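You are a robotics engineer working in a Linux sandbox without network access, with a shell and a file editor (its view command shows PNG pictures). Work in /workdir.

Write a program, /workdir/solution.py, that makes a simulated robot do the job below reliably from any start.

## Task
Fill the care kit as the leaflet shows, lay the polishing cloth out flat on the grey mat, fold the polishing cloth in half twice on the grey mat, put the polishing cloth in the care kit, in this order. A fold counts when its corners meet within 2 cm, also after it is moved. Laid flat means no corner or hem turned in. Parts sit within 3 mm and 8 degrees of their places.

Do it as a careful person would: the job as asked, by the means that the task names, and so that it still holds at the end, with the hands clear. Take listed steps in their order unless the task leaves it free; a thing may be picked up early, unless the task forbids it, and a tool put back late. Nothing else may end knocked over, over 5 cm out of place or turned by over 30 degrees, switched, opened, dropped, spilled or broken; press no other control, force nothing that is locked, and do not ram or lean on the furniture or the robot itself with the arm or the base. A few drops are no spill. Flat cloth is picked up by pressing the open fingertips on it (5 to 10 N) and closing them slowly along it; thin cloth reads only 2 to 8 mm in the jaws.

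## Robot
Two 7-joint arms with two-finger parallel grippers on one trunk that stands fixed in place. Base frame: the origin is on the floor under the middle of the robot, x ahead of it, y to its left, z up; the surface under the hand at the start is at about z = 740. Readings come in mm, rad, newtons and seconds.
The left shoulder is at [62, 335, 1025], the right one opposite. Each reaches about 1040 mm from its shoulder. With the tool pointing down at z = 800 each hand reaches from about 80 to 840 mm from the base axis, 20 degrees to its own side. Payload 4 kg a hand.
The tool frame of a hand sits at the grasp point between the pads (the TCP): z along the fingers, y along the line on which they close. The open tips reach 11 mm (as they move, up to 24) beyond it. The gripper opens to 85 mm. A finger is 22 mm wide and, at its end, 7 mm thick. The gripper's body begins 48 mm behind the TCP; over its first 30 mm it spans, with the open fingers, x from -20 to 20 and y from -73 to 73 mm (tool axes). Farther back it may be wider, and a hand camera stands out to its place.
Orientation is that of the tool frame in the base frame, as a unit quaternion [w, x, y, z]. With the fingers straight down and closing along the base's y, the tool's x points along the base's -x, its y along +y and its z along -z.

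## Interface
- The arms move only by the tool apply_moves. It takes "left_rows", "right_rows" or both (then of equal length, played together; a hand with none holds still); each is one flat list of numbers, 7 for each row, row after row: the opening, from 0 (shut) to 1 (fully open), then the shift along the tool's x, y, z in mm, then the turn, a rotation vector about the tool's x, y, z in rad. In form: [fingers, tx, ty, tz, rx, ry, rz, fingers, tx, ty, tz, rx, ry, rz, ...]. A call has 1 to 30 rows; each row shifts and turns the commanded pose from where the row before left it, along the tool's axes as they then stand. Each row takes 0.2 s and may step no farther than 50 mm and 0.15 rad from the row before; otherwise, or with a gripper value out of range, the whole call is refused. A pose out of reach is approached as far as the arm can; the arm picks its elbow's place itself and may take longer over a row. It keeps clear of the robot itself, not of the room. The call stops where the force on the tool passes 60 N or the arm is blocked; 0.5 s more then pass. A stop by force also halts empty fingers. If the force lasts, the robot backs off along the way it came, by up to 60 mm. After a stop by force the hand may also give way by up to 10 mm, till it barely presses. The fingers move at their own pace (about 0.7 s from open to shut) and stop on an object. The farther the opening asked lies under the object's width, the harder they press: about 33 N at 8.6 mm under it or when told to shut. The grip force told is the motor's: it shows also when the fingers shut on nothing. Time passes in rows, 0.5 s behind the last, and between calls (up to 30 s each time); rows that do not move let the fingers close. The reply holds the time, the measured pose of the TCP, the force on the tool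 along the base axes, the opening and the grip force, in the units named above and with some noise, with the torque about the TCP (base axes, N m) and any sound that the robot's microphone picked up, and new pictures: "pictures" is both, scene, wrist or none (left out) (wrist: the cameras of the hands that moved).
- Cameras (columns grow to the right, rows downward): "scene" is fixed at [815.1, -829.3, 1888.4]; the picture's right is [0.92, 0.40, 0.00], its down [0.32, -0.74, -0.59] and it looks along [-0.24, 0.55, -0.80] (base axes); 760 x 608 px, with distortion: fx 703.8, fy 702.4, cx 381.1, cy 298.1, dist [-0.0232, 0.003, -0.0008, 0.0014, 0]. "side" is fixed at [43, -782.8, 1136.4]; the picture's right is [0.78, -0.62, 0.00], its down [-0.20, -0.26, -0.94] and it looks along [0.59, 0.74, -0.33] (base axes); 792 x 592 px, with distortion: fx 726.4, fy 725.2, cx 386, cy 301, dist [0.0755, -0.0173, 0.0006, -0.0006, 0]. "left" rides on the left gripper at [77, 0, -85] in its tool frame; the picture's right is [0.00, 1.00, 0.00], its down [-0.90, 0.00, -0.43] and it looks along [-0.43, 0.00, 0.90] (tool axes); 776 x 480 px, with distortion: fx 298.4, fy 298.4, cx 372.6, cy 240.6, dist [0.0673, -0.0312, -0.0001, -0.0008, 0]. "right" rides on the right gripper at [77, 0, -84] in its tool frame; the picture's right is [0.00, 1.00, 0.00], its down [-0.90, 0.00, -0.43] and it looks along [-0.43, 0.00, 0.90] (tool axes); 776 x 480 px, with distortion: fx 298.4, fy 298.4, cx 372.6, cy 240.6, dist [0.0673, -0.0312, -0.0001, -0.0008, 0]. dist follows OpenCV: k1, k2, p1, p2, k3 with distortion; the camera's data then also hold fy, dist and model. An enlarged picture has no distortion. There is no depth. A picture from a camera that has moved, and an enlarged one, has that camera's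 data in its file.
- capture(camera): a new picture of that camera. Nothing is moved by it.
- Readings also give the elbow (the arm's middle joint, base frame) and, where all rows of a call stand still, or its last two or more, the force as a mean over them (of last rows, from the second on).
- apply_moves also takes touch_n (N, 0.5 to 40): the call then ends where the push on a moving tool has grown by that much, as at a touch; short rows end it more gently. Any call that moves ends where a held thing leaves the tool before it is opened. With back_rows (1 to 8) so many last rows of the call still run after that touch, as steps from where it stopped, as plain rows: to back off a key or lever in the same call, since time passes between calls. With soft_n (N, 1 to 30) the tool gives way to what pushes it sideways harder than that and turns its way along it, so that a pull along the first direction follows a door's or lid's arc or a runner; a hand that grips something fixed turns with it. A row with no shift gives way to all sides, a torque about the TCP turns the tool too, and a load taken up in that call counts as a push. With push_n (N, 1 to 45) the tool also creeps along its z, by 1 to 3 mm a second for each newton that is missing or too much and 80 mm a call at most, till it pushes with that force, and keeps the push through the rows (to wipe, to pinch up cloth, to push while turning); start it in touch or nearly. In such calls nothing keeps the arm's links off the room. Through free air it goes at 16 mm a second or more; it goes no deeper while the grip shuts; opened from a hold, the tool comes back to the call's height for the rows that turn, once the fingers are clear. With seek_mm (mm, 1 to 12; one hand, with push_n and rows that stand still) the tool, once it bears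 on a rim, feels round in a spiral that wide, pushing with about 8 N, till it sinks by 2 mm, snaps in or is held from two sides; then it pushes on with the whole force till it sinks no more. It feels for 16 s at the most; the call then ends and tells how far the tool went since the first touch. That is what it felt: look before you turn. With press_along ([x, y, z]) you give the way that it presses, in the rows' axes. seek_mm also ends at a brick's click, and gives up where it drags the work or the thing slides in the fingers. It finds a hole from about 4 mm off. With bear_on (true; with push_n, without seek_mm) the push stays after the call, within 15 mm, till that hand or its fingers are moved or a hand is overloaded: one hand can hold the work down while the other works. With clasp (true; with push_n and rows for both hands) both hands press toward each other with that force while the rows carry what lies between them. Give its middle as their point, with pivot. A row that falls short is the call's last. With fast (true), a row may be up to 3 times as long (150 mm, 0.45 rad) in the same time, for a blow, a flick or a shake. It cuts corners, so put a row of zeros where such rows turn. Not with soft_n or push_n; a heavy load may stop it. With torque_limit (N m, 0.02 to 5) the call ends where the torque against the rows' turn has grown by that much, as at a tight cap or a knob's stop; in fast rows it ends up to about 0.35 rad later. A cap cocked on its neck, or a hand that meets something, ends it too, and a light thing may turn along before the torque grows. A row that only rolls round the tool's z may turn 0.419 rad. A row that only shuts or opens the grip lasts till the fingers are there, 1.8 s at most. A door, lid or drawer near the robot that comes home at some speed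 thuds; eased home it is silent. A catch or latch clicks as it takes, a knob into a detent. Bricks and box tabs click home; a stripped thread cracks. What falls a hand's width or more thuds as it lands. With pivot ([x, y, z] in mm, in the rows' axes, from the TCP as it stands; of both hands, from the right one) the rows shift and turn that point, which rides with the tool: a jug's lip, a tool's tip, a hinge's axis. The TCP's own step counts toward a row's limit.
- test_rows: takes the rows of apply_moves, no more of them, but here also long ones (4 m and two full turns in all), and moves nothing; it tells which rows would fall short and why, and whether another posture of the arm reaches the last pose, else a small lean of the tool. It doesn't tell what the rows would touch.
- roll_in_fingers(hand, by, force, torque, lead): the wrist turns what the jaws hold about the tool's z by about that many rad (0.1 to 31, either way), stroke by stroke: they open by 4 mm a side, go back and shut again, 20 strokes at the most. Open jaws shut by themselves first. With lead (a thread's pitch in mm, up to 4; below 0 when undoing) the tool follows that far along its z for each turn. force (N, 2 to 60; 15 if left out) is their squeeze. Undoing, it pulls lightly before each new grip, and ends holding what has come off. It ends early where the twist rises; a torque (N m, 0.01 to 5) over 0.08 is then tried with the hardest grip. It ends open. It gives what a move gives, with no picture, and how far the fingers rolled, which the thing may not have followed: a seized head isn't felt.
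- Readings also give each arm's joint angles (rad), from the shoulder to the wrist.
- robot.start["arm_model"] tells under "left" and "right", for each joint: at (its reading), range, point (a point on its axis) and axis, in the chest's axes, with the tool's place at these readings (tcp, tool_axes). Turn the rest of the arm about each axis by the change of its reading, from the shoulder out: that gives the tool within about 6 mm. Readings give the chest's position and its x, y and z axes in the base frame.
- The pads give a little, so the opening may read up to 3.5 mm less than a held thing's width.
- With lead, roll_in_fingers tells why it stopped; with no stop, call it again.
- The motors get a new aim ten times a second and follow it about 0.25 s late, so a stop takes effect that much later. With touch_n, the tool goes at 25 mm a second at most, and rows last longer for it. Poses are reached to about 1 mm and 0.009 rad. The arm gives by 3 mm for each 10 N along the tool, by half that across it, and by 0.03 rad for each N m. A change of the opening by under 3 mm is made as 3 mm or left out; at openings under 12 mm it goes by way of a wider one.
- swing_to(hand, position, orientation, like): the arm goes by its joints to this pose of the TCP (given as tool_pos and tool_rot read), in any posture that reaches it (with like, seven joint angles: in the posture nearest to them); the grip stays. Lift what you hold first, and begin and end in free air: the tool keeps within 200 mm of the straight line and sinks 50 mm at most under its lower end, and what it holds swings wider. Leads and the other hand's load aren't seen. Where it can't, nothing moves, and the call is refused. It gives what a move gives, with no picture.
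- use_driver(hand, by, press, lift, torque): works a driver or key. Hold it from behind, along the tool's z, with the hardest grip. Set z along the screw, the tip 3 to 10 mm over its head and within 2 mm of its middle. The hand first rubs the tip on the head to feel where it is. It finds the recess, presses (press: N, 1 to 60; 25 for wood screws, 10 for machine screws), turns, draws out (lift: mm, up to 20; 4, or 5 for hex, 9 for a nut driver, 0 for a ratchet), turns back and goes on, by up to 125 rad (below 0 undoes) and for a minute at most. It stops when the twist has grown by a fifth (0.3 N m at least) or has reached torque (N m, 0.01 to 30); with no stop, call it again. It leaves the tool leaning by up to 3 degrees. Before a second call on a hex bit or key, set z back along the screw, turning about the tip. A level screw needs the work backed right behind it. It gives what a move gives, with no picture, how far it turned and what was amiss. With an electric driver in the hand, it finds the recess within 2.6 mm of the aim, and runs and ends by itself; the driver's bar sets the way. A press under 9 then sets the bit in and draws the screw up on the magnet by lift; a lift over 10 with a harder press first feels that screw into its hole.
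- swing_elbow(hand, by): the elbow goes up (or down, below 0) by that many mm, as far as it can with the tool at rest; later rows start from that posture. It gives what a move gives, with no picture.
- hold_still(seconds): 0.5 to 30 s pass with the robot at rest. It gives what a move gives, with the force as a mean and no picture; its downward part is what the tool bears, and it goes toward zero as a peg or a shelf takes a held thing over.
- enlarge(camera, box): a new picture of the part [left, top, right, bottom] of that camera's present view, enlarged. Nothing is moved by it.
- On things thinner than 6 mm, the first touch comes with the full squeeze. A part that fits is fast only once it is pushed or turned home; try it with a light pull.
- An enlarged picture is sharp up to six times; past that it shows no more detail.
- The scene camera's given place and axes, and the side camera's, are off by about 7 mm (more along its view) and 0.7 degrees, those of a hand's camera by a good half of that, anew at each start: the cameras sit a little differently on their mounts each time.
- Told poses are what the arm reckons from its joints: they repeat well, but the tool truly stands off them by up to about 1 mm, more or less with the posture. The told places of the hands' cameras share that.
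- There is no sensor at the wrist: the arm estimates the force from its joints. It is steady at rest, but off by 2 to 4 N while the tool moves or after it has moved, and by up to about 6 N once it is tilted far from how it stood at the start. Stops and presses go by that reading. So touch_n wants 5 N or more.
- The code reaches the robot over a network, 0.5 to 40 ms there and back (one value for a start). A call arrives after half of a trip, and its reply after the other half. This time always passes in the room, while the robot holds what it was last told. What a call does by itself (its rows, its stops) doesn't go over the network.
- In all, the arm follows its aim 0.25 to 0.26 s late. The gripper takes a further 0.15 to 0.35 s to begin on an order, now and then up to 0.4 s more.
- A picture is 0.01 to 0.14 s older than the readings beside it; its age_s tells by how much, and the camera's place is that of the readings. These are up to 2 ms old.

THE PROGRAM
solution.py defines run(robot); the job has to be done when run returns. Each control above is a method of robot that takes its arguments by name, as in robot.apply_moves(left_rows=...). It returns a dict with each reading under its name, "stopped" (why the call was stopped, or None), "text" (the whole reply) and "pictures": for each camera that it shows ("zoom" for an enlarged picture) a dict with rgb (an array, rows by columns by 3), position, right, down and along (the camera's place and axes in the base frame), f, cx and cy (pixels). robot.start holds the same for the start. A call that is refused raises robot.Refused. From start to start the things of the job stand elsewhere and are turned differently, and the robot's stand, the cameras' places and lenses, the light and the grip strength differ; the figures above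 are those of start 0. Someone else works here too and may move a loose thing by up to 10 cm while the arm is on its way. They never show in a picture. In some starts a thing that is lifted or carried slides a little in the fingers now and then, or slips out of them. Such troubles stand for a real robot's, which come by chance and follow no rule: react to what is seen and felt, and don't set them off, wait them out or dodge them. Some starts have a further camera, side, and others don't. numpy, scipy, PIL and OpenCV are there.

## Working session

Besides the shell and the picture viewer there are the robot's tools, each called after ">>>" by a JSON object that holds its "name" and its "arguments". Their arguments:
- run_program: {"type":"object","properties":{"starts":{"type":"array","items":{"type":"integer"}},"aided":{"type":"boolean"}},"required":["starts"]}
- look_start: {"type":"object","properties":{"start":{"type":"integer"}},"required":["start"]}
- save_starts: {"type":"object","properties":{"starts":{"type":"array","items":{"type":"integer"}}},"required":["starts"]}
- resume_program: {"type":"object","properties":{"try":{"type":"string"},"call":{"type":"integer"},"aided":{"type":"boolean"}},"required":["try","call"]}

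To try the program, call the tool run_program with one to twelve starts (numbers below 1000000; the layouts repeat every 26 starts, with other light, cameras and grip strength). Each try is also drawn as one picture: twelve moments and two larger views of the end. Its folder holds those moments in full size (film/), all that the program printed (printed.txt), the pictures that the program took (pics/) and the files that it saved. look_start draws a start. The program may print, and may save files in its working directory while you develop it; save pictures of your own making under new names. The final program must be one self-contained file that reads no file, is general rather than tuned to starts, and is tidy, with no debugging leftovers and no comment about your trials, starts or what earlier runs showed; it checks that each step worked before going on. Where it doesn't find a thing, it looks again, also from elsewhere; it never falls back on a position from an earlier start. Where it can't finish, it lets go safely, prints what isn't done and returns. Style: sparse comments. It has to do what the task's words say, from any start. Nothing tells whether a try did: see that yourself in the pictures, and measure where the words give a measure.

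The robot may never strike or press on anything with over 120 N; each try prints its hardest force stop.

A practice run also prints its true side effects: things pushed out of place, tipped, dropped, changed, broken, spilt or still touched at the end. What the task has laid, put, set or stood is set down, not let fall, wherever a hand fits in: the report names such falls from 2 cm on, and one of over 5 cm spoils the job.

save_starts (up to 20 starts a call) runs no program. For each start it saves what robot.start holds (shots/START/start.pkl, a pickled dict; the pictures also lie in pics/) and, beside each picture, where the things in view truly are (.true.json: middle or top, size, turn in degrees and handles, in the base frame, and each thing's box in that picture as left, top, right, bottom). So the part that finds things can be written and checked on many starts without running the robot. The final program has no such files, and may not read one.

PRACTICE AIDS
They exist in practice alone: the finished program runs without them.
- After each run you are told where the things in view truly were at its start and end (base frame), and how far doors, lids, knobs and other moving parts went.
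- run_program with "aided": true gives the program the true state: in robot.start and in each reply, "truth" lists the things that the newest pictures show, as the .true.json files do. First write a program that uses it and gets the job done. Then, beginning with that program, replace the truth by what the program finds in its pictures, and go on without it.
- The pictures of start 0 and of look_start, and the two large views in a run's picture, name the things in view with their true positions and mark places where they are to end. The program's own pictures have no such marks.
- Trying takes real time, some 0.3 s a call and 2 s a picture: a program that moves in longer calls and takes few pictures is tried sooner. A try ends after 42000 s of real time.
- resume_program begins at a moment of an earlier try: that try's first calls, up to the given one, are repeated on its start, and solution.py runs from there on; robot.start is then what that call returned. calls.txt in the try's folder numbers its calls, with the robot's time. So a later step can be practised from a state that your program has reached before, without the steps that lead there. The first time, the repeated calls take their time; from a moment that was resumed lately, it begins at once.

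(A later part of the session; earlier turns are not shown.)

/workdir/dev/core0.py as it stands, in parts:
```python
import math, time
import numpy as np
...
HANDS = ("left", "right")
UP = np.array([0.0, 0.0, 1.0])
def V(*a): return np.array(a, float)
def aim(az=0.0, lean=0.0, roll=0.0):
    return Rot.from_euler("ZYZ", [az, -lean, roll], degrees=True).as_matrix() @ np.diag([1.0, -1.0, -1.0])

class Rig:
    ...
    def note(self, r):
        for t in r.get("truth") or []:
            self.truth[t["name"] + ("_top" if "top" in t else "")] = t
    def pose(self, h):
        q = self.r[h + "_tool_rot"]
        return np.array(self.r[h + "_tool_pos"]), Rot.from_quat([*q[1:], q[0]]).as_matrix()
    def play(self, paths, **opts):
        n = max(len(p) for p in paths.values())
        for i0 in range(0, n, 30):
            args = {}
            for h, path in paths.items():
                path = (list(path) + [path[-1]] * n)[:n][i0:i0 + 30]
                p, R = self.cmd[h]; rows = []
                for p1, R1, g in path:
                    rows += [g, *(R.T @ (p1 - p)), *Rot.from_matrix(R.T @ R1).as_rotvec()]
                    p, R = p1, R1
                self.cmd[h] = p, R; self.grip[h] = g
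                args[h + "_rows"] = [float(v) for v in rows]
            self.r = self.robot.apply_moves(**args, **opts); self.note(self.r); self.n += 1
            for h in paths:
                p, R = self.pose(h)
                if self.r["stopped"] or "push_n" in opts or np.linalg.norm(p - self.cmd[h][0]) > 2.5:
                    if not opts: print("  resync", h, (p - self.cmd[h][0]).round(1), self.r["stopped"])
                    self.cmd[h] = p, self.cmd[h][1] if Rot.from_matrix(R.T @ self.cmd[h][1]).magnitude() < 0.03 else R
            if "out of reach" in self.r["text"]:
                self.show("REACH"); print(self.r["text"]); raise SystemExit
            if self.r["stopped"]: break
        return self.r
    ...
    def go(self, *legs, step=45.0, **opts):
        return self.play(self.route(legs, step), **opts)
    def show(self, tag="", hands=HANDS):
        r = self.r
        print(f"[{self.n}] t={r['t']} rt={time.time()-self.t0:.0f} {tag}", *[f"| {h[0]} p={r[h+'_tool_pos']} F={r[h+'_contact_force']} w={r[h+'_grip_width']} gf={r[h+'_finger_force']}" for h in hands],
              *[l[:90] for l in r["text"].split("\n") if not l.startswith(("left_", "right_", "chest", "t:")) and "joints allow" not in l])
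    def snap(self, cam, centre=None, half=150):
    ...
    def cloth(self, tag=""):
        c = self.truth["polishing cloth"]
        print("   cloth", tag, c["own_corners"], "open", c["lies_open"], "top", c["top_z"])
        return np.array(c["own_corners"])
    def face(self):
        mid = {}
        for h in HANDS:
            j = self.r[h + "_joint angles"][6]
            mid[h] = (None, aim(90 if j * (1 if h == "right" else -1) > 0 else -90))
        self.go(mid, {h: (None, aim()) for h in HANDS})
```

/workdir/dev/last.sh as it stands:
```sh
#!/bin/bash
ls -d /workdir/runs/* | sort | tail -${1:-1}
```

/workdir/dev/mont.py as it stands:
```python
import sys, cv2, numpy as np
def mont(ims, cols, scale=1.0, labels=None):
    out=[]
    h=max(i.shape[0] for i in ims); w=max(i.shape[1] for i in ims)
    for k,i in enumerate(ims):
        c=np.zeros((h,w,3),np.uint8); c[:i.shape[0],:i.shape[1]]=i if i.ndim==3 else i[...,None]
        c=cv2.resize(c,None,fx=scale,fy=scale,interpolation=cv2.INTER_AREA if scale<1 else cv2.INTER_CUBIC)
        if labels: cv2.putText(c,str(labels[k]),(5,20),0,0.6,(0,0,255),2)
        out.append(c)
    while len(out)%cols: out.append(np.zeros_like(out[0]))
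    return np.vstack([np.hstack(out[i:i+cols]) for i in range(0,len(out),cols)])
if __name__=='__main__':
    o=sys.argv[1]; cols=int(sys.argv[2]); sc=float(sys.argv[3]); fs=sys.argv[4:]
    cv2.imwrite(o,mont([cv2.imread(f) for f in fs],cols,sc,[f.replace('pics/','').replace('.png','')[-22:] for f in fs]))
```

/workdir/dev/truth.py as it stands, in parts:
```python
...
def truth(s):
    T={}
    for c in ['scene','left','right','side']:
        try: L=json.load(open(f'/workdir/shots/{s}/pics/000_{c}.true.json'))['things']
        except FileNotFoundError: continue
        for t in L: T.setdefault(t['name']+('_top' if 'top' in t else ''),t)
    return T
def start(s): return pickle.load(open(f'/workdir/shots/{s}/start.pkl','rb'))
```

View /workdir/view/a.png

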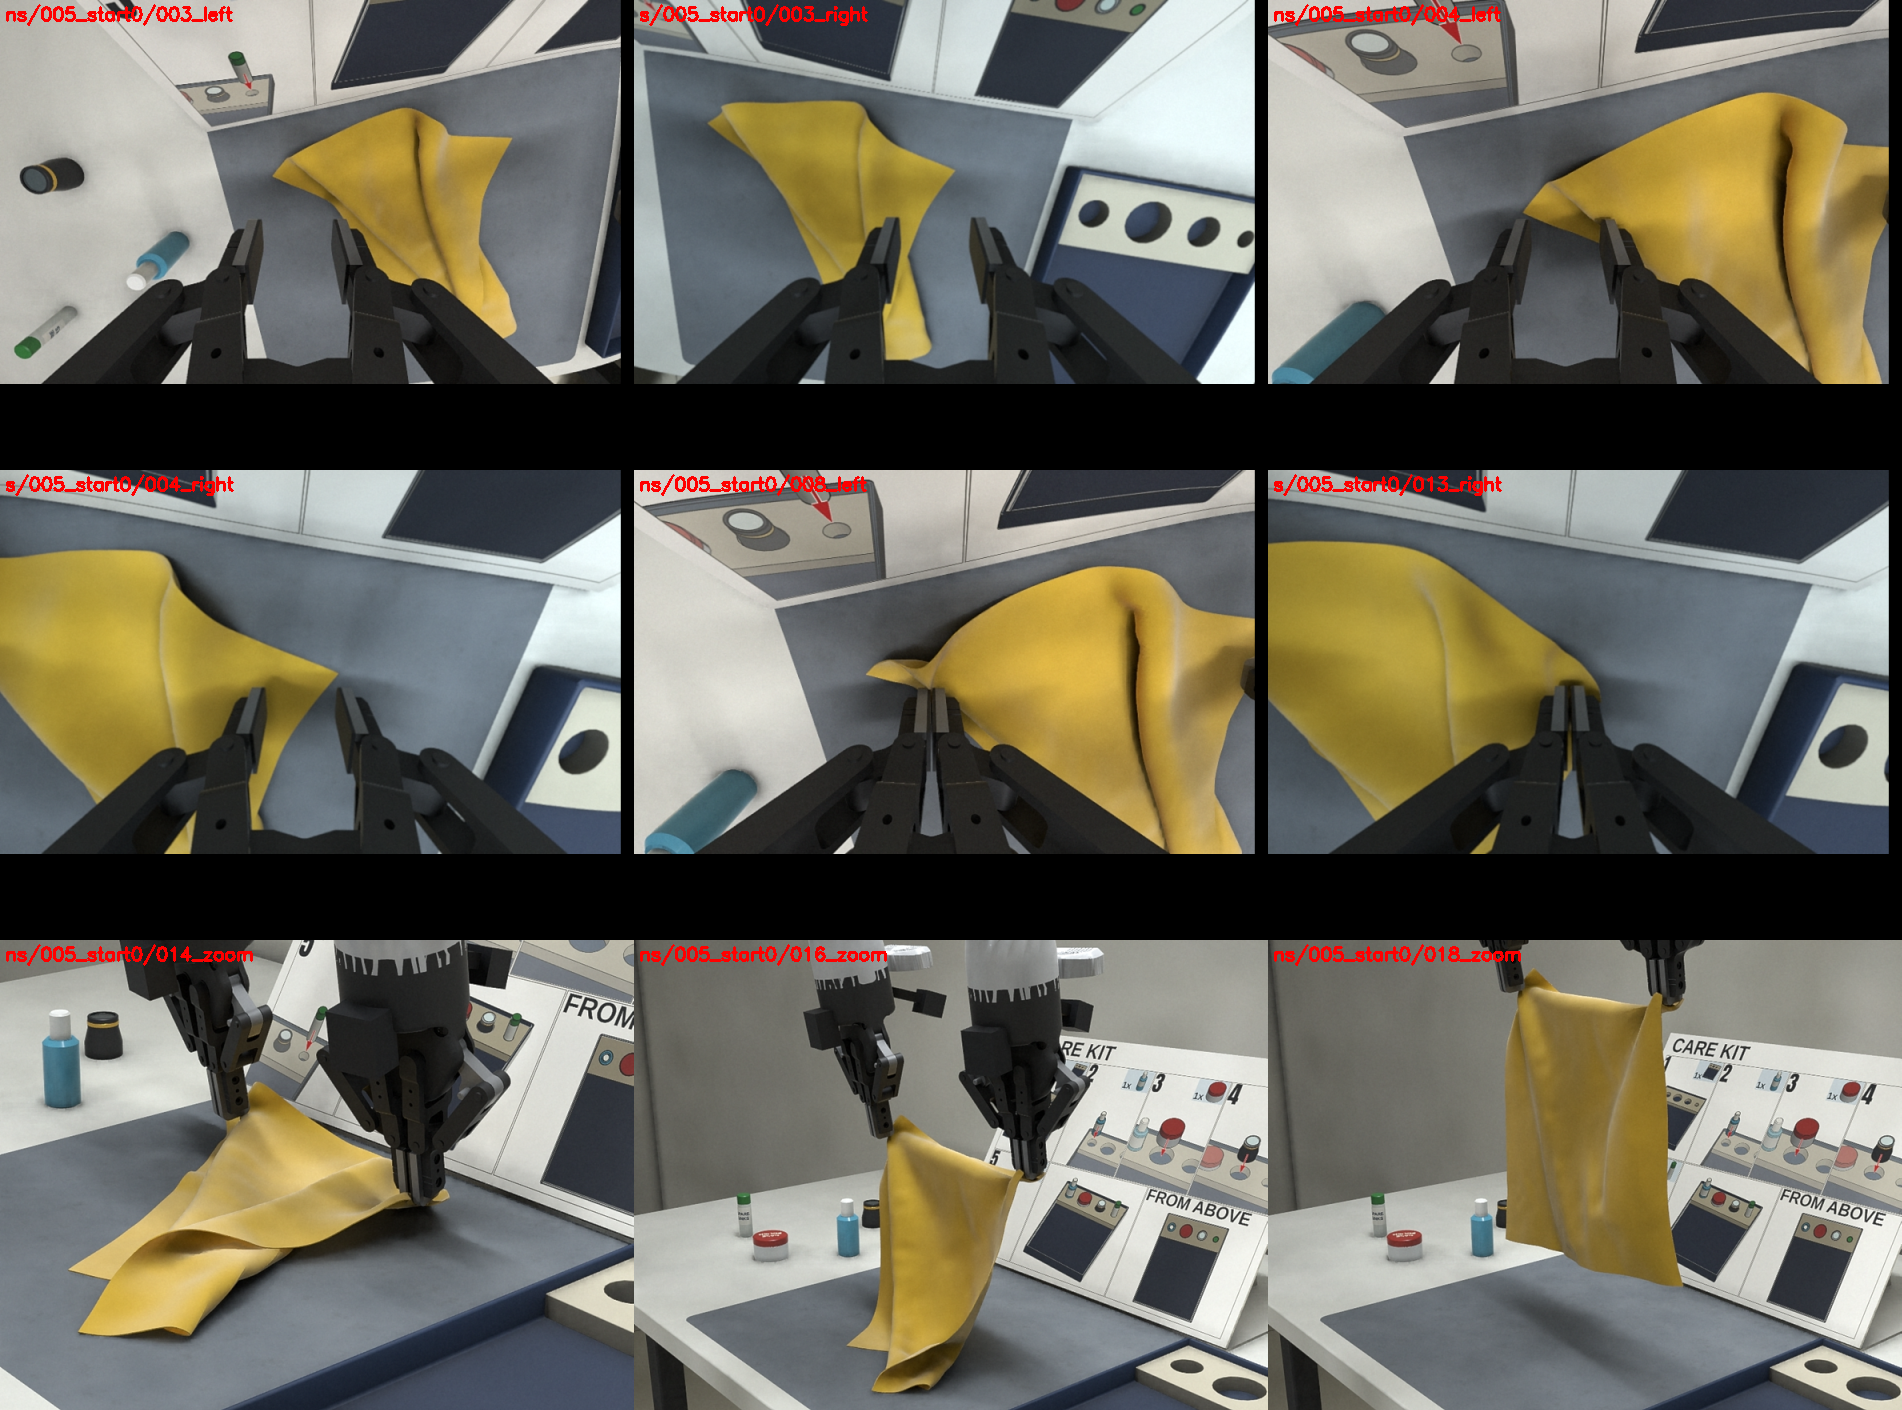

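```bash
cd /workdir; python3 - <<'E'
s=open('dev/core0.py').read()
s=s.replace('''            if self.r["stopped"]: break''','''            if self.r["stopped"] and "left the tool" in self.r["stopped"]:
                k = int(re.search(r"row (\\d+)", self.r["stopped"])[1]) + i0
                print("   (left the tool, row", k, ")")
                return self.play({h: (list(p) + [p[-1]] * n)[:n][k - 1:] for h, p in paths.items()}, **opts)
            if self.r["stopped"]: break''')
s=s.replace("import math, time","import math, time, re")
s+='''
SH = {"left": V(62, 335, 1025), "right": V(62, -335, 1025)}
def unit(v): return v / np.linalg.norm(v)
def ext(w): return 24.0 + math.sqrt(57.15 ** 2 - (w / 2 - 6) ** 2) - 56.83
def at(p, R, w=0.0):
    return V(*p) - R[:, 2] * ext(w) + UP * (11 * abs(R[2, 0]) + (w / 2 + 5) * abs(R[2, 1])) + V(*R[:2, 0], 0) * 6 * np.clip(R[2, 0] * 4, -1, 1)
def need(h, p, az, lim=712):
    for l in range(0, 70, 2):
        R = aim(az, l)
        if np.linalg.norm(at(p, R) - 309.5 * R[:, 2] - SH[h]) < lim: return l
    return 70
def radial(h, p): return math.degrees(math.atan2(p[1] - SH[h][1], p[0] - SH[h][0]))
def pinch(g, P, R, w, press=2.0, n=6, pre=()):
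    H = list(P)
    g.go(*pre, {h: (at(P[h] + UP * 8, R[h], w), R[h], w / 85) for h in H}, {**{h: (at(P[h] - UP * press * .6, R[h], w),) for h in H}, "n": 2}); g.show("down", H)
    z = {h: g.pose(h)[0][2] - (at(P[h], R[h], w)[2]) for h in H}; print("   contact", z)
    g.cmd.update({h: (at(P[h] - UP * press * .6, R[h], w), R[h]) for h in H}) if False else None
    ws = np.linspace(w, 0, n + 1)
    g.play({h: [(at(P[h] + UP * (z[h] - press + 0.06 * i), R[h], x), R[h], x / 85) for i, x in enumerate([*ws[1:], 0])] for h in H}); g.show("pinch", H)
'''
s=s.replace("np.linalg.norm(p - self.cmd[h][0]) > 2.5","np.linalg.norm(p - self.cmd[h][0]) > 8")
open('dev/core0.py','w').write(s)
E
cat > dev/x1.py <<'E'

def run(robot):
    g=Rig(robot); g.cams=robot.start['pictures']
    C=g.cloth(); M=V(*g.truth['grey mat_top']['top'])
    g.face()
    P={};R={}
    for h,i,a,b in (('left',3,2,0),('right',2,3,1)):
        d=unit(C[a]-C[i])+unit(C[b]-C[i]); d[2]=0; d=unit(d)
        P[h]=C[i]+d*18; P[h][2]=741
        az=math.degrees(math.atan2(d[1],d[0]))+(90 if h=='left' else -90)
        az=(az+180)%360-180
        R[h]=aim(az,max(10,need(h,P[h],az))); print(h,P[h],az,radial(h,P[h]),need(h,P[h],az))
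    g.go({h:(at(P[h]+UP*120,R[h]),R[h],36/85) for h in HANDS},{h:(at(P[h]+UP*30,R[h]),) for h in HANDS},pictures='wrist'); g.show()
    pinch(g,P,R,36)
    R={'left':aim(-45,25),'right':aim(45,25)}; S={'left':1,'right':-1}
    def both(x,z,half=127): return {h:(at(M+V(x,S[h]*half,z),R[h]),R[h]) for h in HANDS}
    g.go({h:(g.cmd[h][0]+V(-10,0,40),) for h in HANDS},both(-60,220,115),both(-150,330),step=40,pictures='wrist'); g.show('up')
    g.snap('side',M+V(-100,0,170),300); g.cloth()
    g.go({**both(-150,270),'step':30},{**both(-60,150),'step':30},{**both(20,60),'step':30},{**both(80,12),'step':25},{**both(100,5),'step':10},pictures='wrist'); g.show('laid')
    g.snap('side',M,250); g.cloth()
    g.go({h:(g.cmd[h][0]+UP*.3,None,0.35) for h in HANDS},{'n':2},{**{h:(g.cmd[h][0]+UP*30,) for h in HANDS},'step':15},{h:(M+V(0,S[h]*130,220),aim(-S[h]*10,25)) for h in HANDS},pictures='wrist'); g.show('open')
    g.snap('side',M,250); g.cloth()
E
cat dev/core0.py dev/x1.py > solution.py
```

```text
(no output)
```

>>> {"name": "run_program", "arguments": {"starts": [0,1,19], "aided": true}}

```text
start 0: the program ran to its end; ended at 25 s after 10 calls; force stops 0; side effects: none; picture: runs/006_start0/film.png
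truly, at the start (base frame, mm): link tube middle [605.0, 358.0, 769.0], turned -48.0 degrees; cleaner bottle middle [671.0, 206.0, 776.0], turned 177.0 degrees; polish tin middle [589.0, 259.0, 754.0], turned 154.0 degrees; black loupe middle [766.0, 289.0, 757.0], turned -10.0 degrees; polishing cloth middle [627.0, -71.0, 748.0], its own corners [[506.0, -50.0, 741.0], [457.0, -130.0, 749.0], [724.0, -157.0, 741.0], [728.0, 84.0, 742.0]], 44% lying open; grey mat top [615.0, -60.0, 740.0], turned -90.0 degrees; care kit top [557.0, -382.0, 745.0], turned -90.0 degrees; care kit middle [595.0, -382.0, 753.0], turned -90.0 degrees; care kit leaflet middle [884.0, -69.0, 873.0], turned -89.0 degrees
truly, at the end (base frame, mm): link tube middle [605.0, 358.0, 769.0], turned -48.0 degrees; cleaner bottle middle [671.0, 206.0, 776.0], turned 177.0 degrees; polish tin middle [589.0, 259.0, 754.0], turned 154.0 degrees; black loupe middle [766.0, 289.0, 757.0], turned -10.0 degrees; polishing cloth middle [564.0, 29.0, 749.0], its own corners [[461.0, 113.0, 741.0], [537.0, -66.0, 741.0], [471.0, 97.0, 745.0], [719.0, 67.0, 747.0]], 35% lying open; grey mat top [615.0, -60.0, 740.0], turned -90.0 degrees; care kit top [557.0, -382.0, 745.0], turned -90.0 degrees; care kit middle [595.0, -382.0, 753.0], turned -90.0 degrees; care kit leaflet middle [884.0, -69.0, 873.0], turned -89.0 degrees
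   cloth  [[506.0, -50.0, 741.0], [457.0, -130.0, 749.0], [724.0, -157.0, 741.0], [728.0, 84.0, 742.0]] open 0.44 top 772.0
left [719.02237547  68.39864564 741.        ] -29.917792393245293 -22.0859420491325 0
right [ 712.04323806 -143.54504389  741.        ] 41.625928567425774 16.411098107866717 0
[2] t=8.1 rt=18  | l p=[718.4, 68.0, 796.7] F=[-0.6, 0.2, -2.2] w=35.5 gf=0.2 | r p=[712.2, -144.1, 796.8] F=[-0.9, -1.9, -0.4] w=36.0 gf=0.0
[3] t=9.2 rt=24 down | l p=[719.1, 68.5, 764.9] F=[-0.4, 0.3, -0.8] w=35.5 gf=0.5 | r p=[711.8, -143.9, 765.4] F=[-2.2, 0.0, 1.1] w=36.4 gf=0.0
   contact {'left': np.float64(-0.7059664607832019), 'right': np.float64(-0.2059664607832019)}
[4] t=13.7 rt=62 pinch | l p=[718.6, 67.8, 765.7] F=[0.0, -0.6, 2.8] w=1.5 gf=32.5 | r p=[712.0, -143.8, 766.3] F=[-1.7, -0.3, 2.7] w=0.0 gf=26.6
[5] t=16.9 rt=90 up | l p=[461.4, 70.3, 1096.2] F=[-0.2, -0.2, -1.2] w=1.5 gf=32.5 | r p=[461.0, -189.3, 1096.9] F=[-1.8, -1.7, -0.1] w=0.0 gf=26.8
   cloth  [[386.0, 103.0, 826.0], [539.0, -66.0, 741.0], [410.0, 122.0, 836.0], [465.0, 67.0, 1076.0]] open 0.16 top 1088.0
[7] t=21.5 rt=126 laid | l p=[711.2, 70.7, 770.1] F=[-0.2, 0.2, -0.7] w=1.5 gf=32.5 | r p=[711.1, -190.2, 770.6] F=[-1.6, -0.7, -1.8] w=0.0 gf=25.8
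   cloth  [[461.0, 113.0, 742.0], [537.0, -66.0, 741.0], [472.0, 97.0, 746.0], [715.0, 68.0, 750.0]] open 0.34 top 788.0
[9] t=24.9 rt=142 open | l p=[614.4, 69.7, 959.8] F=[0.1, 0.4, -1.2] w=29.6 gf=0.0 | r p=[614.4, -189.9, 959.9] F=[-1.2, -1.5, -0.9] w=29.9 gf=0.0
   cloth  [[461.0, 113.0, 741.0], [537.0, -66.0, 741.0], [471.0, 97.0, 745.0], [719.0, 67.0, 747.0]] open 0.35 top 786.0

start 1: the program ran to its end; ended at 28 s after 10 calls; force stops 0; side effects: none; picture: runs/006_start1/film.png
truly, at the start (base frame, mm): link tube middle [663.0, 289.0, 769.0], turned 45.0 degrees; cleaner bottle middle [741.0, 306.0, 776.0], turned 0.0 degrees; polish tin middle [769.0, 427.0, 754.0], turned 79.0 degrees; black loupe middle [667.0, 229.0, 757.0], turned 131.0 degrees; polishing cloth middle [710.0, -27.0, 748.0], its own corners [[600.0, 24.0, 741.0], [531.0, -37.0, 748.0], [783.0, -134.0, 741.0], [853.0, 94.0, 741.0]], 44% lying open; grey mat top [715.0, -10.0, 740.0], turned -90.0 degrees; care kit top [657.0, -332.0, 745.0], turned -90.0 degrees
truly, at the end (base frame, mm): link tube middle [663.0, 289.0, 769.0], turned 45.0 degrees; cleaner bottle middle [741.0, 306.0, 776.0], turned 0.0 degrees; polish tin middle [769.0, 427.0, 754.0], turned 79.0 degrees; black loupe middle [667.0, 229.0, 757.0], turned 131.0 degrees; polishing cloth middle [658.0, -117.0, 748.0], its own corners [[583.0, -26.0, 741.0], [574.0, -218.0, 740.0], [818.0, -146.0, 742.0], [571.0, -161.0, 741.0]], 42% lying open; grey mat top [715.0, -10.0, 740.0], turned -90.0 degrees; care kit top [657.0, -332.0, 745.0], turned -90.0 degrees; care kit middle [695.0, -332.0, 753.0], turned -90.0 degrees; care kit leaflet middle [1020.0, -83.0, 873.0], turned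 -90.0 degrees
   cloth  [[600.0, 24.0, 741.0], [531.0, -37.0, 748.0], [783.0, -134.0, 741.0], [853.0, 94.0, 741.0]] open 0.44 top 772.0
left [840.09542167  81.45122085 741.        ] -45.800855597467745 -18.04862445735518 24
right [ 775.12882259 -117.81220935  741.        ] 25.930949144262286 16.938438245633964 8
[2] t=10.6 rt=26  | l p=[837.6, 85.2, 796.9] F=[-2.4, 1.0, -2.4] w=35.7 gf=0.1 | r p=[775.5, -117.0, 796.3] F=[0.2, -0.4, 0.0] w=35.7 gf=0.1
[3] t=11.7 rt=32 down | l p=[838.2, 85.0, 766.0] F=[-1.2, 0.0, -0.1] w=35.7 gf=0.0 | r p=[775.5, -117.0, 764.7] F=[-0.9, -0.4, 1.9] w=35.7 gf=0.0
   contact {'left': np.float64(-0.5276318305338918), 'right': np.float64(-0.9059664607831337)}
[4] t=15.3 rt=62 pinch | l p=[837.2, 85.0, 766.3] F=[-3.0, -1.8, 1.3] w=0.0 gf=20.6 | r p=[775.0, -116.6, 765.9] F=[-1.1, 0.7, 3.8] w=2.1 gf=25.0
[5] t=19.1 rt=94 up | l p=[562.4, 119.8, 1094.7] F=[-1.0, 2.2, -1.3] w=0.0 gf=20.0 | r p=[561.8, -140.5, 1095.9] F=[-0.6, -2.3, 2.0] w=2.1 gf=25.0
   cloth  [[582.0, -27.0, 741.0], [500.0, -161.0, 820.0], [566.0, -140.0, 1063.0], [590.0, -185.0, 816.0]] open 0.14 top 1080.0
[7] t=24.5 rt=137 laid | l p=[811.7, 121.6, 771.3] F=[-2.0, -0.7, -2.1] w=0.0 gf=20.1 | r p=[811.9, -139.0, 770.9] F=[0.5, -1.3, 1.3] w=2.1 gf=24.5
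   cloth  [[583.0, -26.0, 741.0], [574.0, -218.0, 741.0], [818.0, -142.0, 741.0], [571.0, -161.0, 741.0]] open 0.41 top 765.0
[9] t=28.4 rt=152 open | l p=[714.8, 119.7, 957.3] F=[-2.7, 1.1, -0.7] w=30.0 gf=0.0 | r p=[715.4, -139.3, 959.6] F=[0.1, -0.2, 1.8] w=30.0 gf=0.0
   cloth  [[583.0, -26.0, 741.0], [574.0, -218.0, 740.0], [818.0, -146.0, 742.0], [571.0, -161.0, 741.0]] open 0.42 top 765.0

start 19: the program ran to its end; ended at 25 s after 10 calls; force stops 0; side effects: none; picture: runs/006_start19/film.png
truly, at the start (base frame, mm): link tube middle [679.0, 487.0, 769.0], turned -84.0 degrees; cleaner bottle middle [479.0, 480.0, 776.0], turned 174.0 degrees; polish tin middle [703.0, 408.0, 754.0], turned 132.0 degrees; black loupe middle [498.0, 306.0, 757.0], turned 138.0 degrees; polishing cloth middle [687.0, 155.0, 747.0], its own corners [[565.0, 168.0, 741.0], [521.0, 91.0, 744.0], [788.0, 74.0, 741.0], [782.0, 315.0, 742.0]], 44% lying open; grey mat top [665.0, 90.0, 740.0], turned -90.0 degrees; care kit top [607.0, -232.0, 745.0], turned -90.0 degrees; care kit middle [645.0, -232.0, 753.0], turned -90.0 degrees
truly, at the end (base frame, mm): link tube middle [679.0, 487.0, 769.0], turned -84.0 degrees; cleaner bottle middle [479.0, 480.0, 776.0], turned 174.0 degrees; polish tin middle [703.0, 408.0, 754.0], turned 132.0 degrees; black loupe middle [498.0, 306.0, 757.0], turned 138.0 degrees; polishing cloth middle [649.0, 87.0, 744.0], its own corners [[512.0, 238.0, 741.0], [497.0, -57.0, 741.0], [751.0, -48.0, 741.0], [771.0, 222.0, 744.0]], 86% lying open; grey mat top [665.0, 90.0, 740.0], turned -90.0 degrees; care kit top [607.0, -232.0, 745.0], turned -90.0 degrees; care kit middle [645.0, -232.0, 753.0], turned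 -90.0 degrees; care kit leaflet middle [953.0, 16.0, 873.0], turned -93.0 degrees
   cloth  [[565.0, 168.0, 741.0], [521.0, 91.0, 744.0], [788.0, 74.0, 741.0], [782.0, 315.0, 742.0]] open 0.44 top 770.0
left [773.76393799 298.99477327 741.        ] -27.22970610444446 -2.895890715218686 2
right [775.52101027  86.9720783  741.        ] 43.8900913797431 30.599817306276844 24
[2] t=7.9 rt=17  | l p=[773.3, 298.8, 796.0] F=[1.2, 0.2, 1.3] w=36.4 gf=0.1 | r p=[772.2, 84.3, 797.4] F=[-0.3, 0.8, 1.6] w=35.6 gf=0.1
[3] t=9.2 rt=24 down | l p=[774.0, 298.8, 765.0] F=[0.6, -0.3, 1.8] w=36.4 gf=0.3 | r p=[772.9, 84.4, 766.4] F=[-1.2, -0.8, 4.4] w=35.6 gf=0.3
   contact {'left': np.float64(-0.6059664607831792), 'right': np.float64(-0.12763183053391458)}
[4] t=12.9 rt=53 pinch | l p=[773.4, 297.8, 766.1] F=[0.7, -1.3, 4.7] w=1.6 gf=33.4 | r p=[772.5, 84.3, 767.2] F=[-1.3, 0.8, 4.0] w=1.2 gf=33.1
[5] t=16.1 rt=84 up | l p=[510.8, 220.8, 1096.3] F=[0.2, -1.3, -0.3] w=1.6 gf=32.9 | r p=[511.3, -39.7, 1096.6] F=[-1.0, 1.4, 0.6] w=1.2 gf=32.9
   cloth  [[486.0, 227.0, 813.0], [485.0, -55.0, 807.0], [519.0, -50.0, 1055.0], [515.0, 217.0, 1074.0]] open 0.19 top 1087.0
[7] t=20.8 rt=118 laid | l p=[761.3, 219.5, 770.5] F=[-0.5, 1.5, 1.6] w=1.6 gf=33.1 | r p=[761.6, -40.5, 770.4] F=[-0.7, -1.4, 0.9] w=1.2 gf=32.9
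   cloth  [[512.0, 238.0, 741.0], [498.0, -57.0, 741.0], [753.0, -48.0, 740.0], [765.0, 216.0, 748.0]] open 0.85 top 770.0
[9] t=24.7 rt=136 open | l p=[665.1, 219.5, 959.5] F=[-1.4, -0.2, 0.6] w=29.6 gf=0.1 | r p=[664.9, -40.2, 959.5] F=[0.7, -0.4, -0.6] w=30.4 gf=0.0
   cloth  [[512.0, 238.0, 741.0], [497.0, -57.0, 741.0], [751.0, -48.0, 741.0], [771.0, 222.0, 744.0]] open 0.86 top 771.0
```

```bash
cd /workdir; for R in $(dev/last.sh 3); do echo $R; done; python3 dev/mont.py view/a.png 6 0.42 $(for R in $(dev/last.sh 3); do ls $R/pics/*.png | grep -v /000_ | grep -v xx; done)
```

```text
/workdir/runs/006_start0
/workdir/runs/006_start1
/workdir/runs/006_start19
```

```bash
cd /workdir; ls runs/006_start0/pics/*.png; python3 dev/mont.py view/a.png 3 0.8 runs/006_start{0,1}/pics/003_{left,right}.png runs/006_start19/pics/003_{left,right}.png $(ls runs/006_start19/pics/*.png | grep -v -e /000_ -e /003_)
```

```text
runs/006_start0/pics/000_left.png
runs/006_start0/pics/000_right.png
runs/006_start0/pics/000_scene.png
runs/006_start0/pics/000_side.png
runs/006_start0/pics/003_left.png
runs/006_start0/pics/003_right.png
runs/006_start0/pics/007_left.png
runs/006_start0/pics/007_right.png
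runs/006_start0/pics/008_zoom.png
runs/006_start0/pics/009_left.png
runs/006_start0/pics/009_right.png
runs/006_start0/pics/011_zoom.png
runs/006_start0/pics/012_left.png
runs/006_start0/pics/012_right.png
runs/006_start0/pics/013_zoom.png
```

View /workdir/view/a.png

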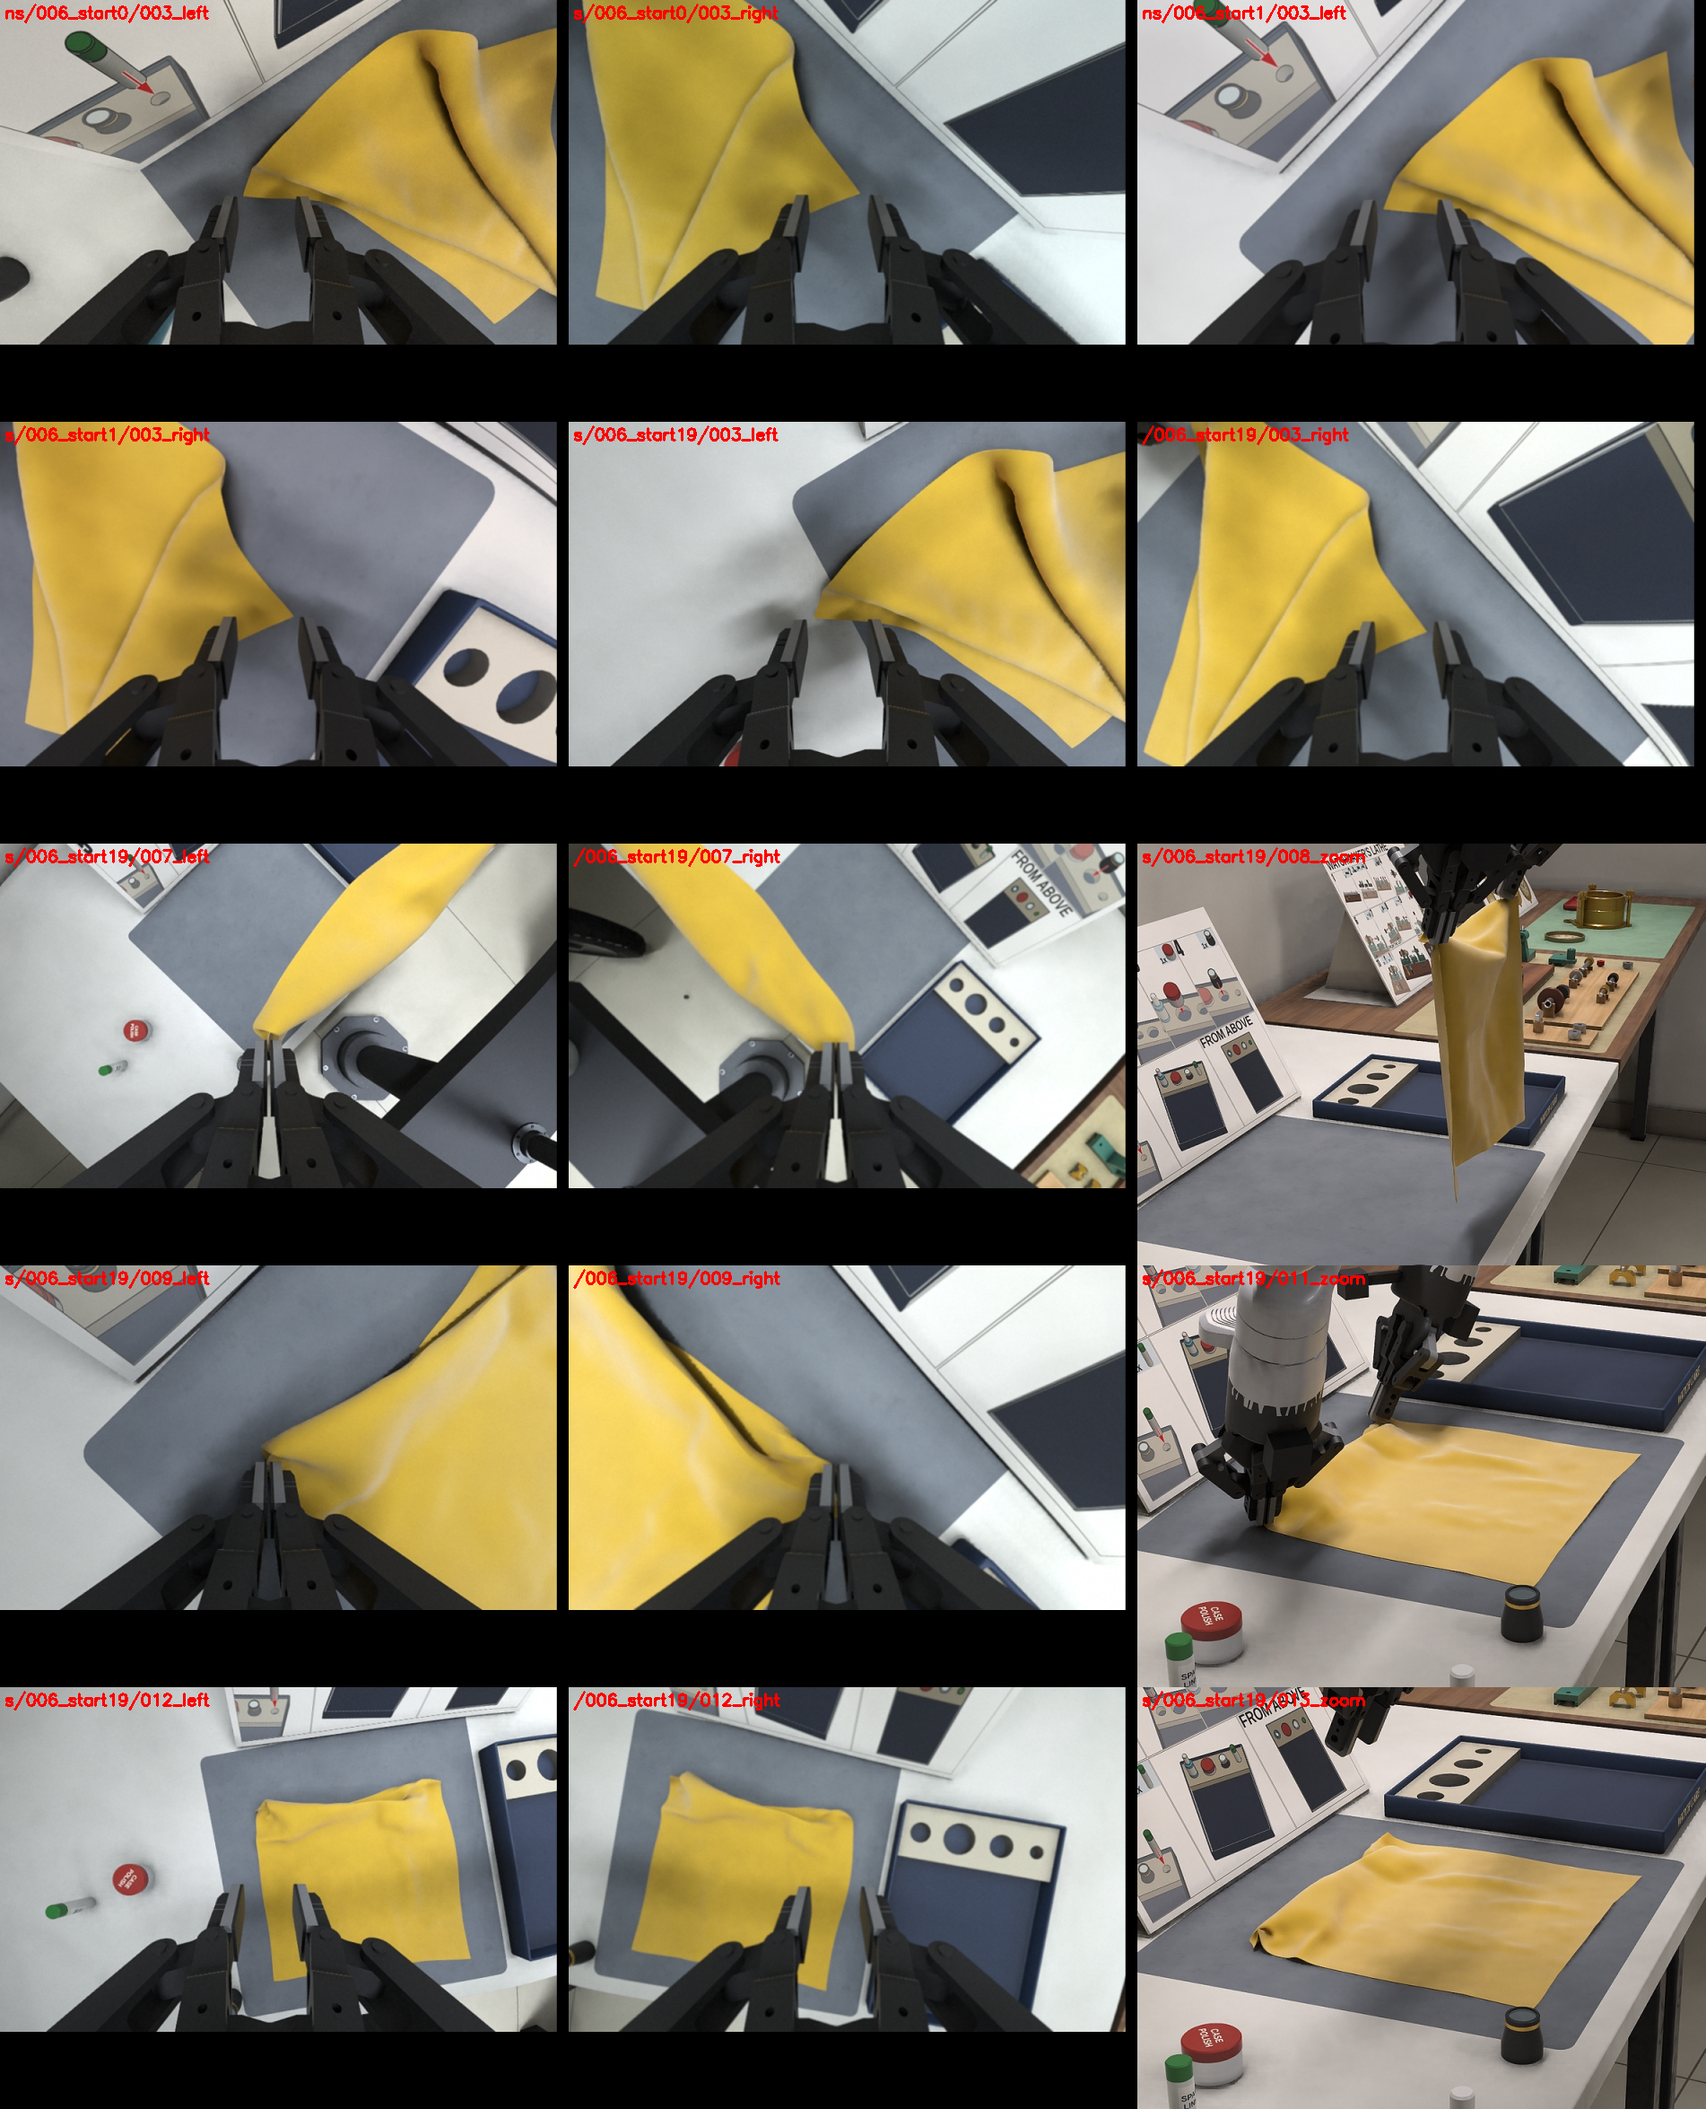

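```bash
cd /workdir; cat > dev/crop.py <<'E'
import sys, cv2
sys.path.insert(0,'/workdir/dev')
from mont import mont
# crop.py out cols size file:x,y,half ...
o=sys.argv[1]; cols=int(sys.argv[2]); S=int(sys.argv[3]); ims=[]; L=[]
for a in sys.argv[4:]:
    f,b=a.split(':'); x,y,k=map(int,b.split(','))
    im=cv2.copyMakeBorder(cv2.imread(f),k,k,k,k,0)[y:y+2*k,x:x+2*k]
    ims.append(cv2.resize(im,(S,S),interpolation=cv2.INTER_CUBIC)); L.append(f.replace('pics/','').replace('.png','')[-22:])
cv2.imwrite(o,mont(ims,cols,1.0,L))
E
R=runs/006_start19/pics; python3 dev/crop.py view/a.png 3 520 $R/012_left.png:375,175,50 $R/012_right.png:370,185,50 $R/013_zoom.png:200,390,80 $R/013_zoom.png:350,280,80 $R/009_left.png:390,280,90 $R/009_right.png:360,280,90
```

```text
(no output)
```

View /workdir/view/a.png

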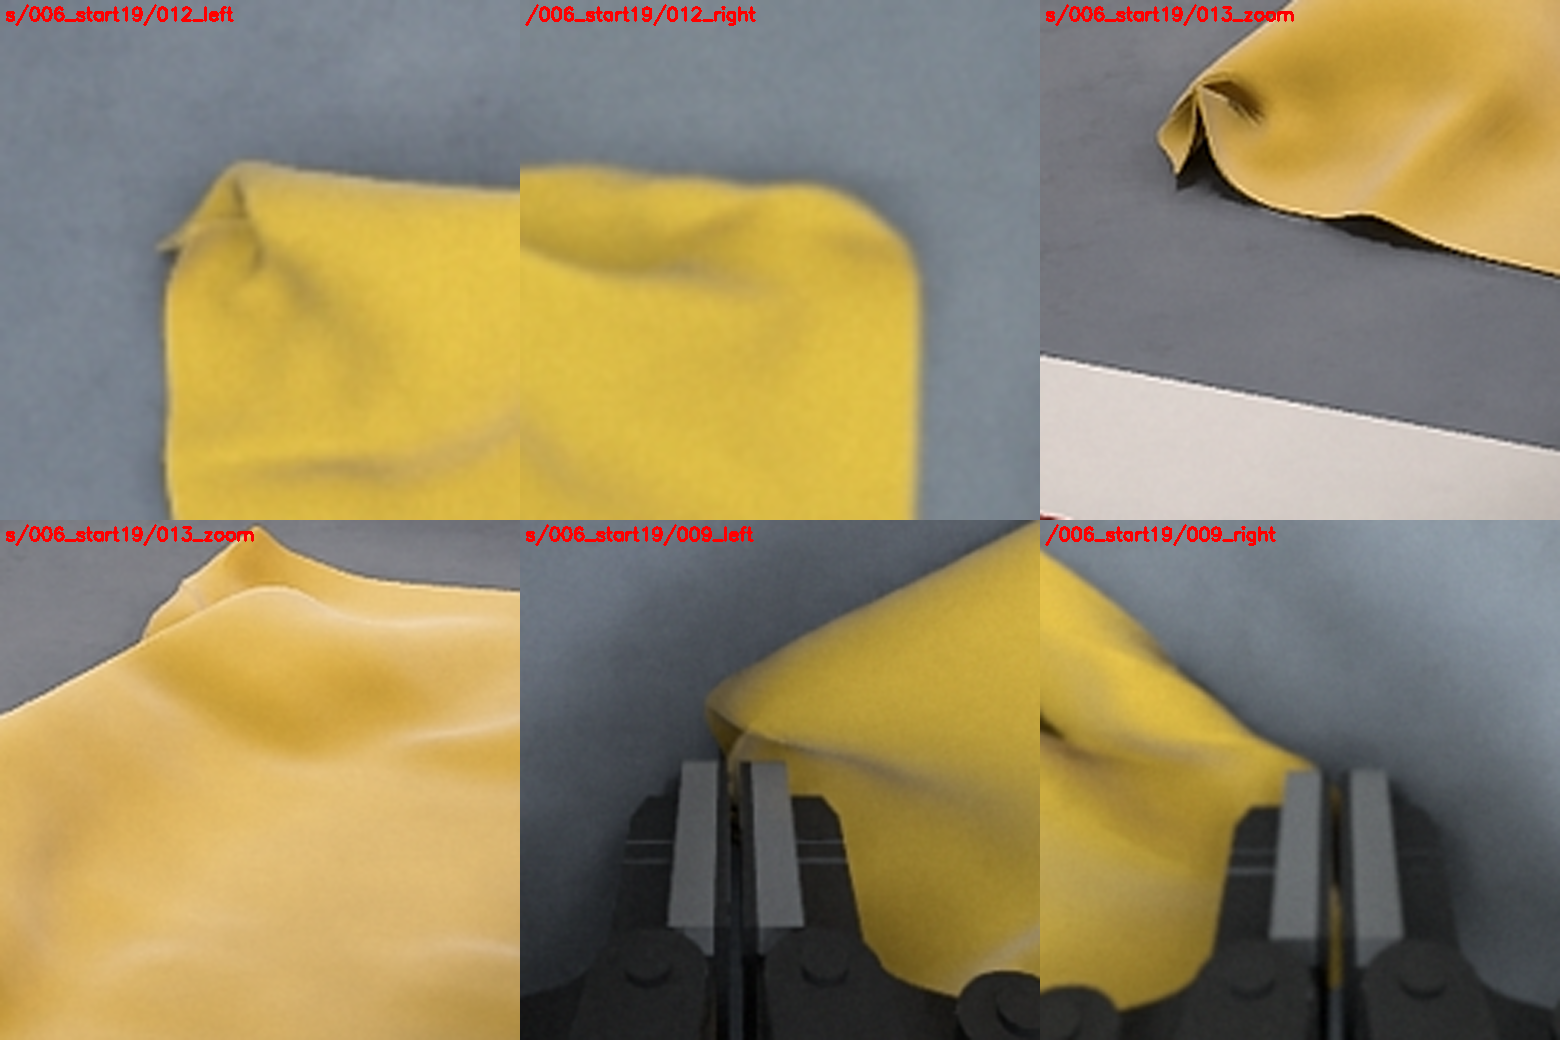

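```bash
cd /workdir; cat >> dev/core0.py <<'E'
import os
def startno(): return int(re.search(r"start(\d+)", os.getcwd())[1])
def deg(v): return math.degrees(math.atan2(v[1], v[0]))
def wrap(a, m=360): return (a + m / 2) % m - m / 2
def zoomtip(g, h, k=90):
    g.n += 1
    r = g.robot.enlarge(camera=h, box=[375 - k * 3 // 2, 285 - k, 375 + k * 3 // 2, 285 + k]); g.note(r)
E
cat > dev/x2.py <<'E'

VAR=[(0,30,32,0,6,2),(0,20,25,0,4,2),(0,40,38,0,6,2),(90,24,25,0,4,2),(90,30,32,0,6,2),(45,28,32,0,6,2),
     (0,30,32,25,6,2),(90,26,28,25,5,2),(0,30,32,0,1,2),(0,30,32,0,6,3.5),(0,14,20,0,3,2),(90,16,20,0,3,2)]
def run(robot):
    g=Rig(robot); g.cams=robot.start['pictures']
    mode,w,dist,lean,n,press=VAR[startno()//26]; print('VAR',VAR[startno()//26])
    C=g.cloth()
    g.face()
    P={};R={};D={}
    for h,i,b in (('left',0,-22),('right',2,135)):
        d=V(math.cos(math.radians(b)),math.sin(math.radians(b)),0); D[h]=d
        P[h]=C[i]+d*dist; P[h][2]=741
        az=wrap(b+90+mode,180)
        R[h]=aim(az,lean)
    g.go({h:(at(P[h]+UP*100,R[h]),R[h],w/85) for h in HANDS},{h:(at(P[h]+UP*15,R[h]),) for h in HANDS},pictures='wrist'); g.show()
    pinch(g,P,R,w,press,n)
    B={h:g.cmd[h][0] for h in HANDS}
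    g.go({h:(B[h]+UP*70+D[h]*30,) for h in HANDS},step=20); g.show('up')
    for h in HANDS: zoomtip(g,h)
    g.snap('side',(P['left']+P['right'])/2+UP*40,160); C2=g.cloth()
    for h,i in (('left',0),('right',2)):
        p,r=g.pose(h); print('   corner in tool',h,(r.T@(C2[i]-p)).round())
    g.go({h:(B[h]+UP*6,) for h in HANDS},step=20)
    g.go({**{h:(B[h]+UP*7,None,(w+4)/85) for h in HANDS},'n':3},{h:(B[h]+UP*25,) for h in HANDS},{h:(B[h]+UP*70-R[h][:,0]*30,) for h in HANDS},pictures='wrist'); g.show('open'); g.cloth()
E
cat dev/core0.py dev/x2.py > solution.py
```

```text
(no output)
```

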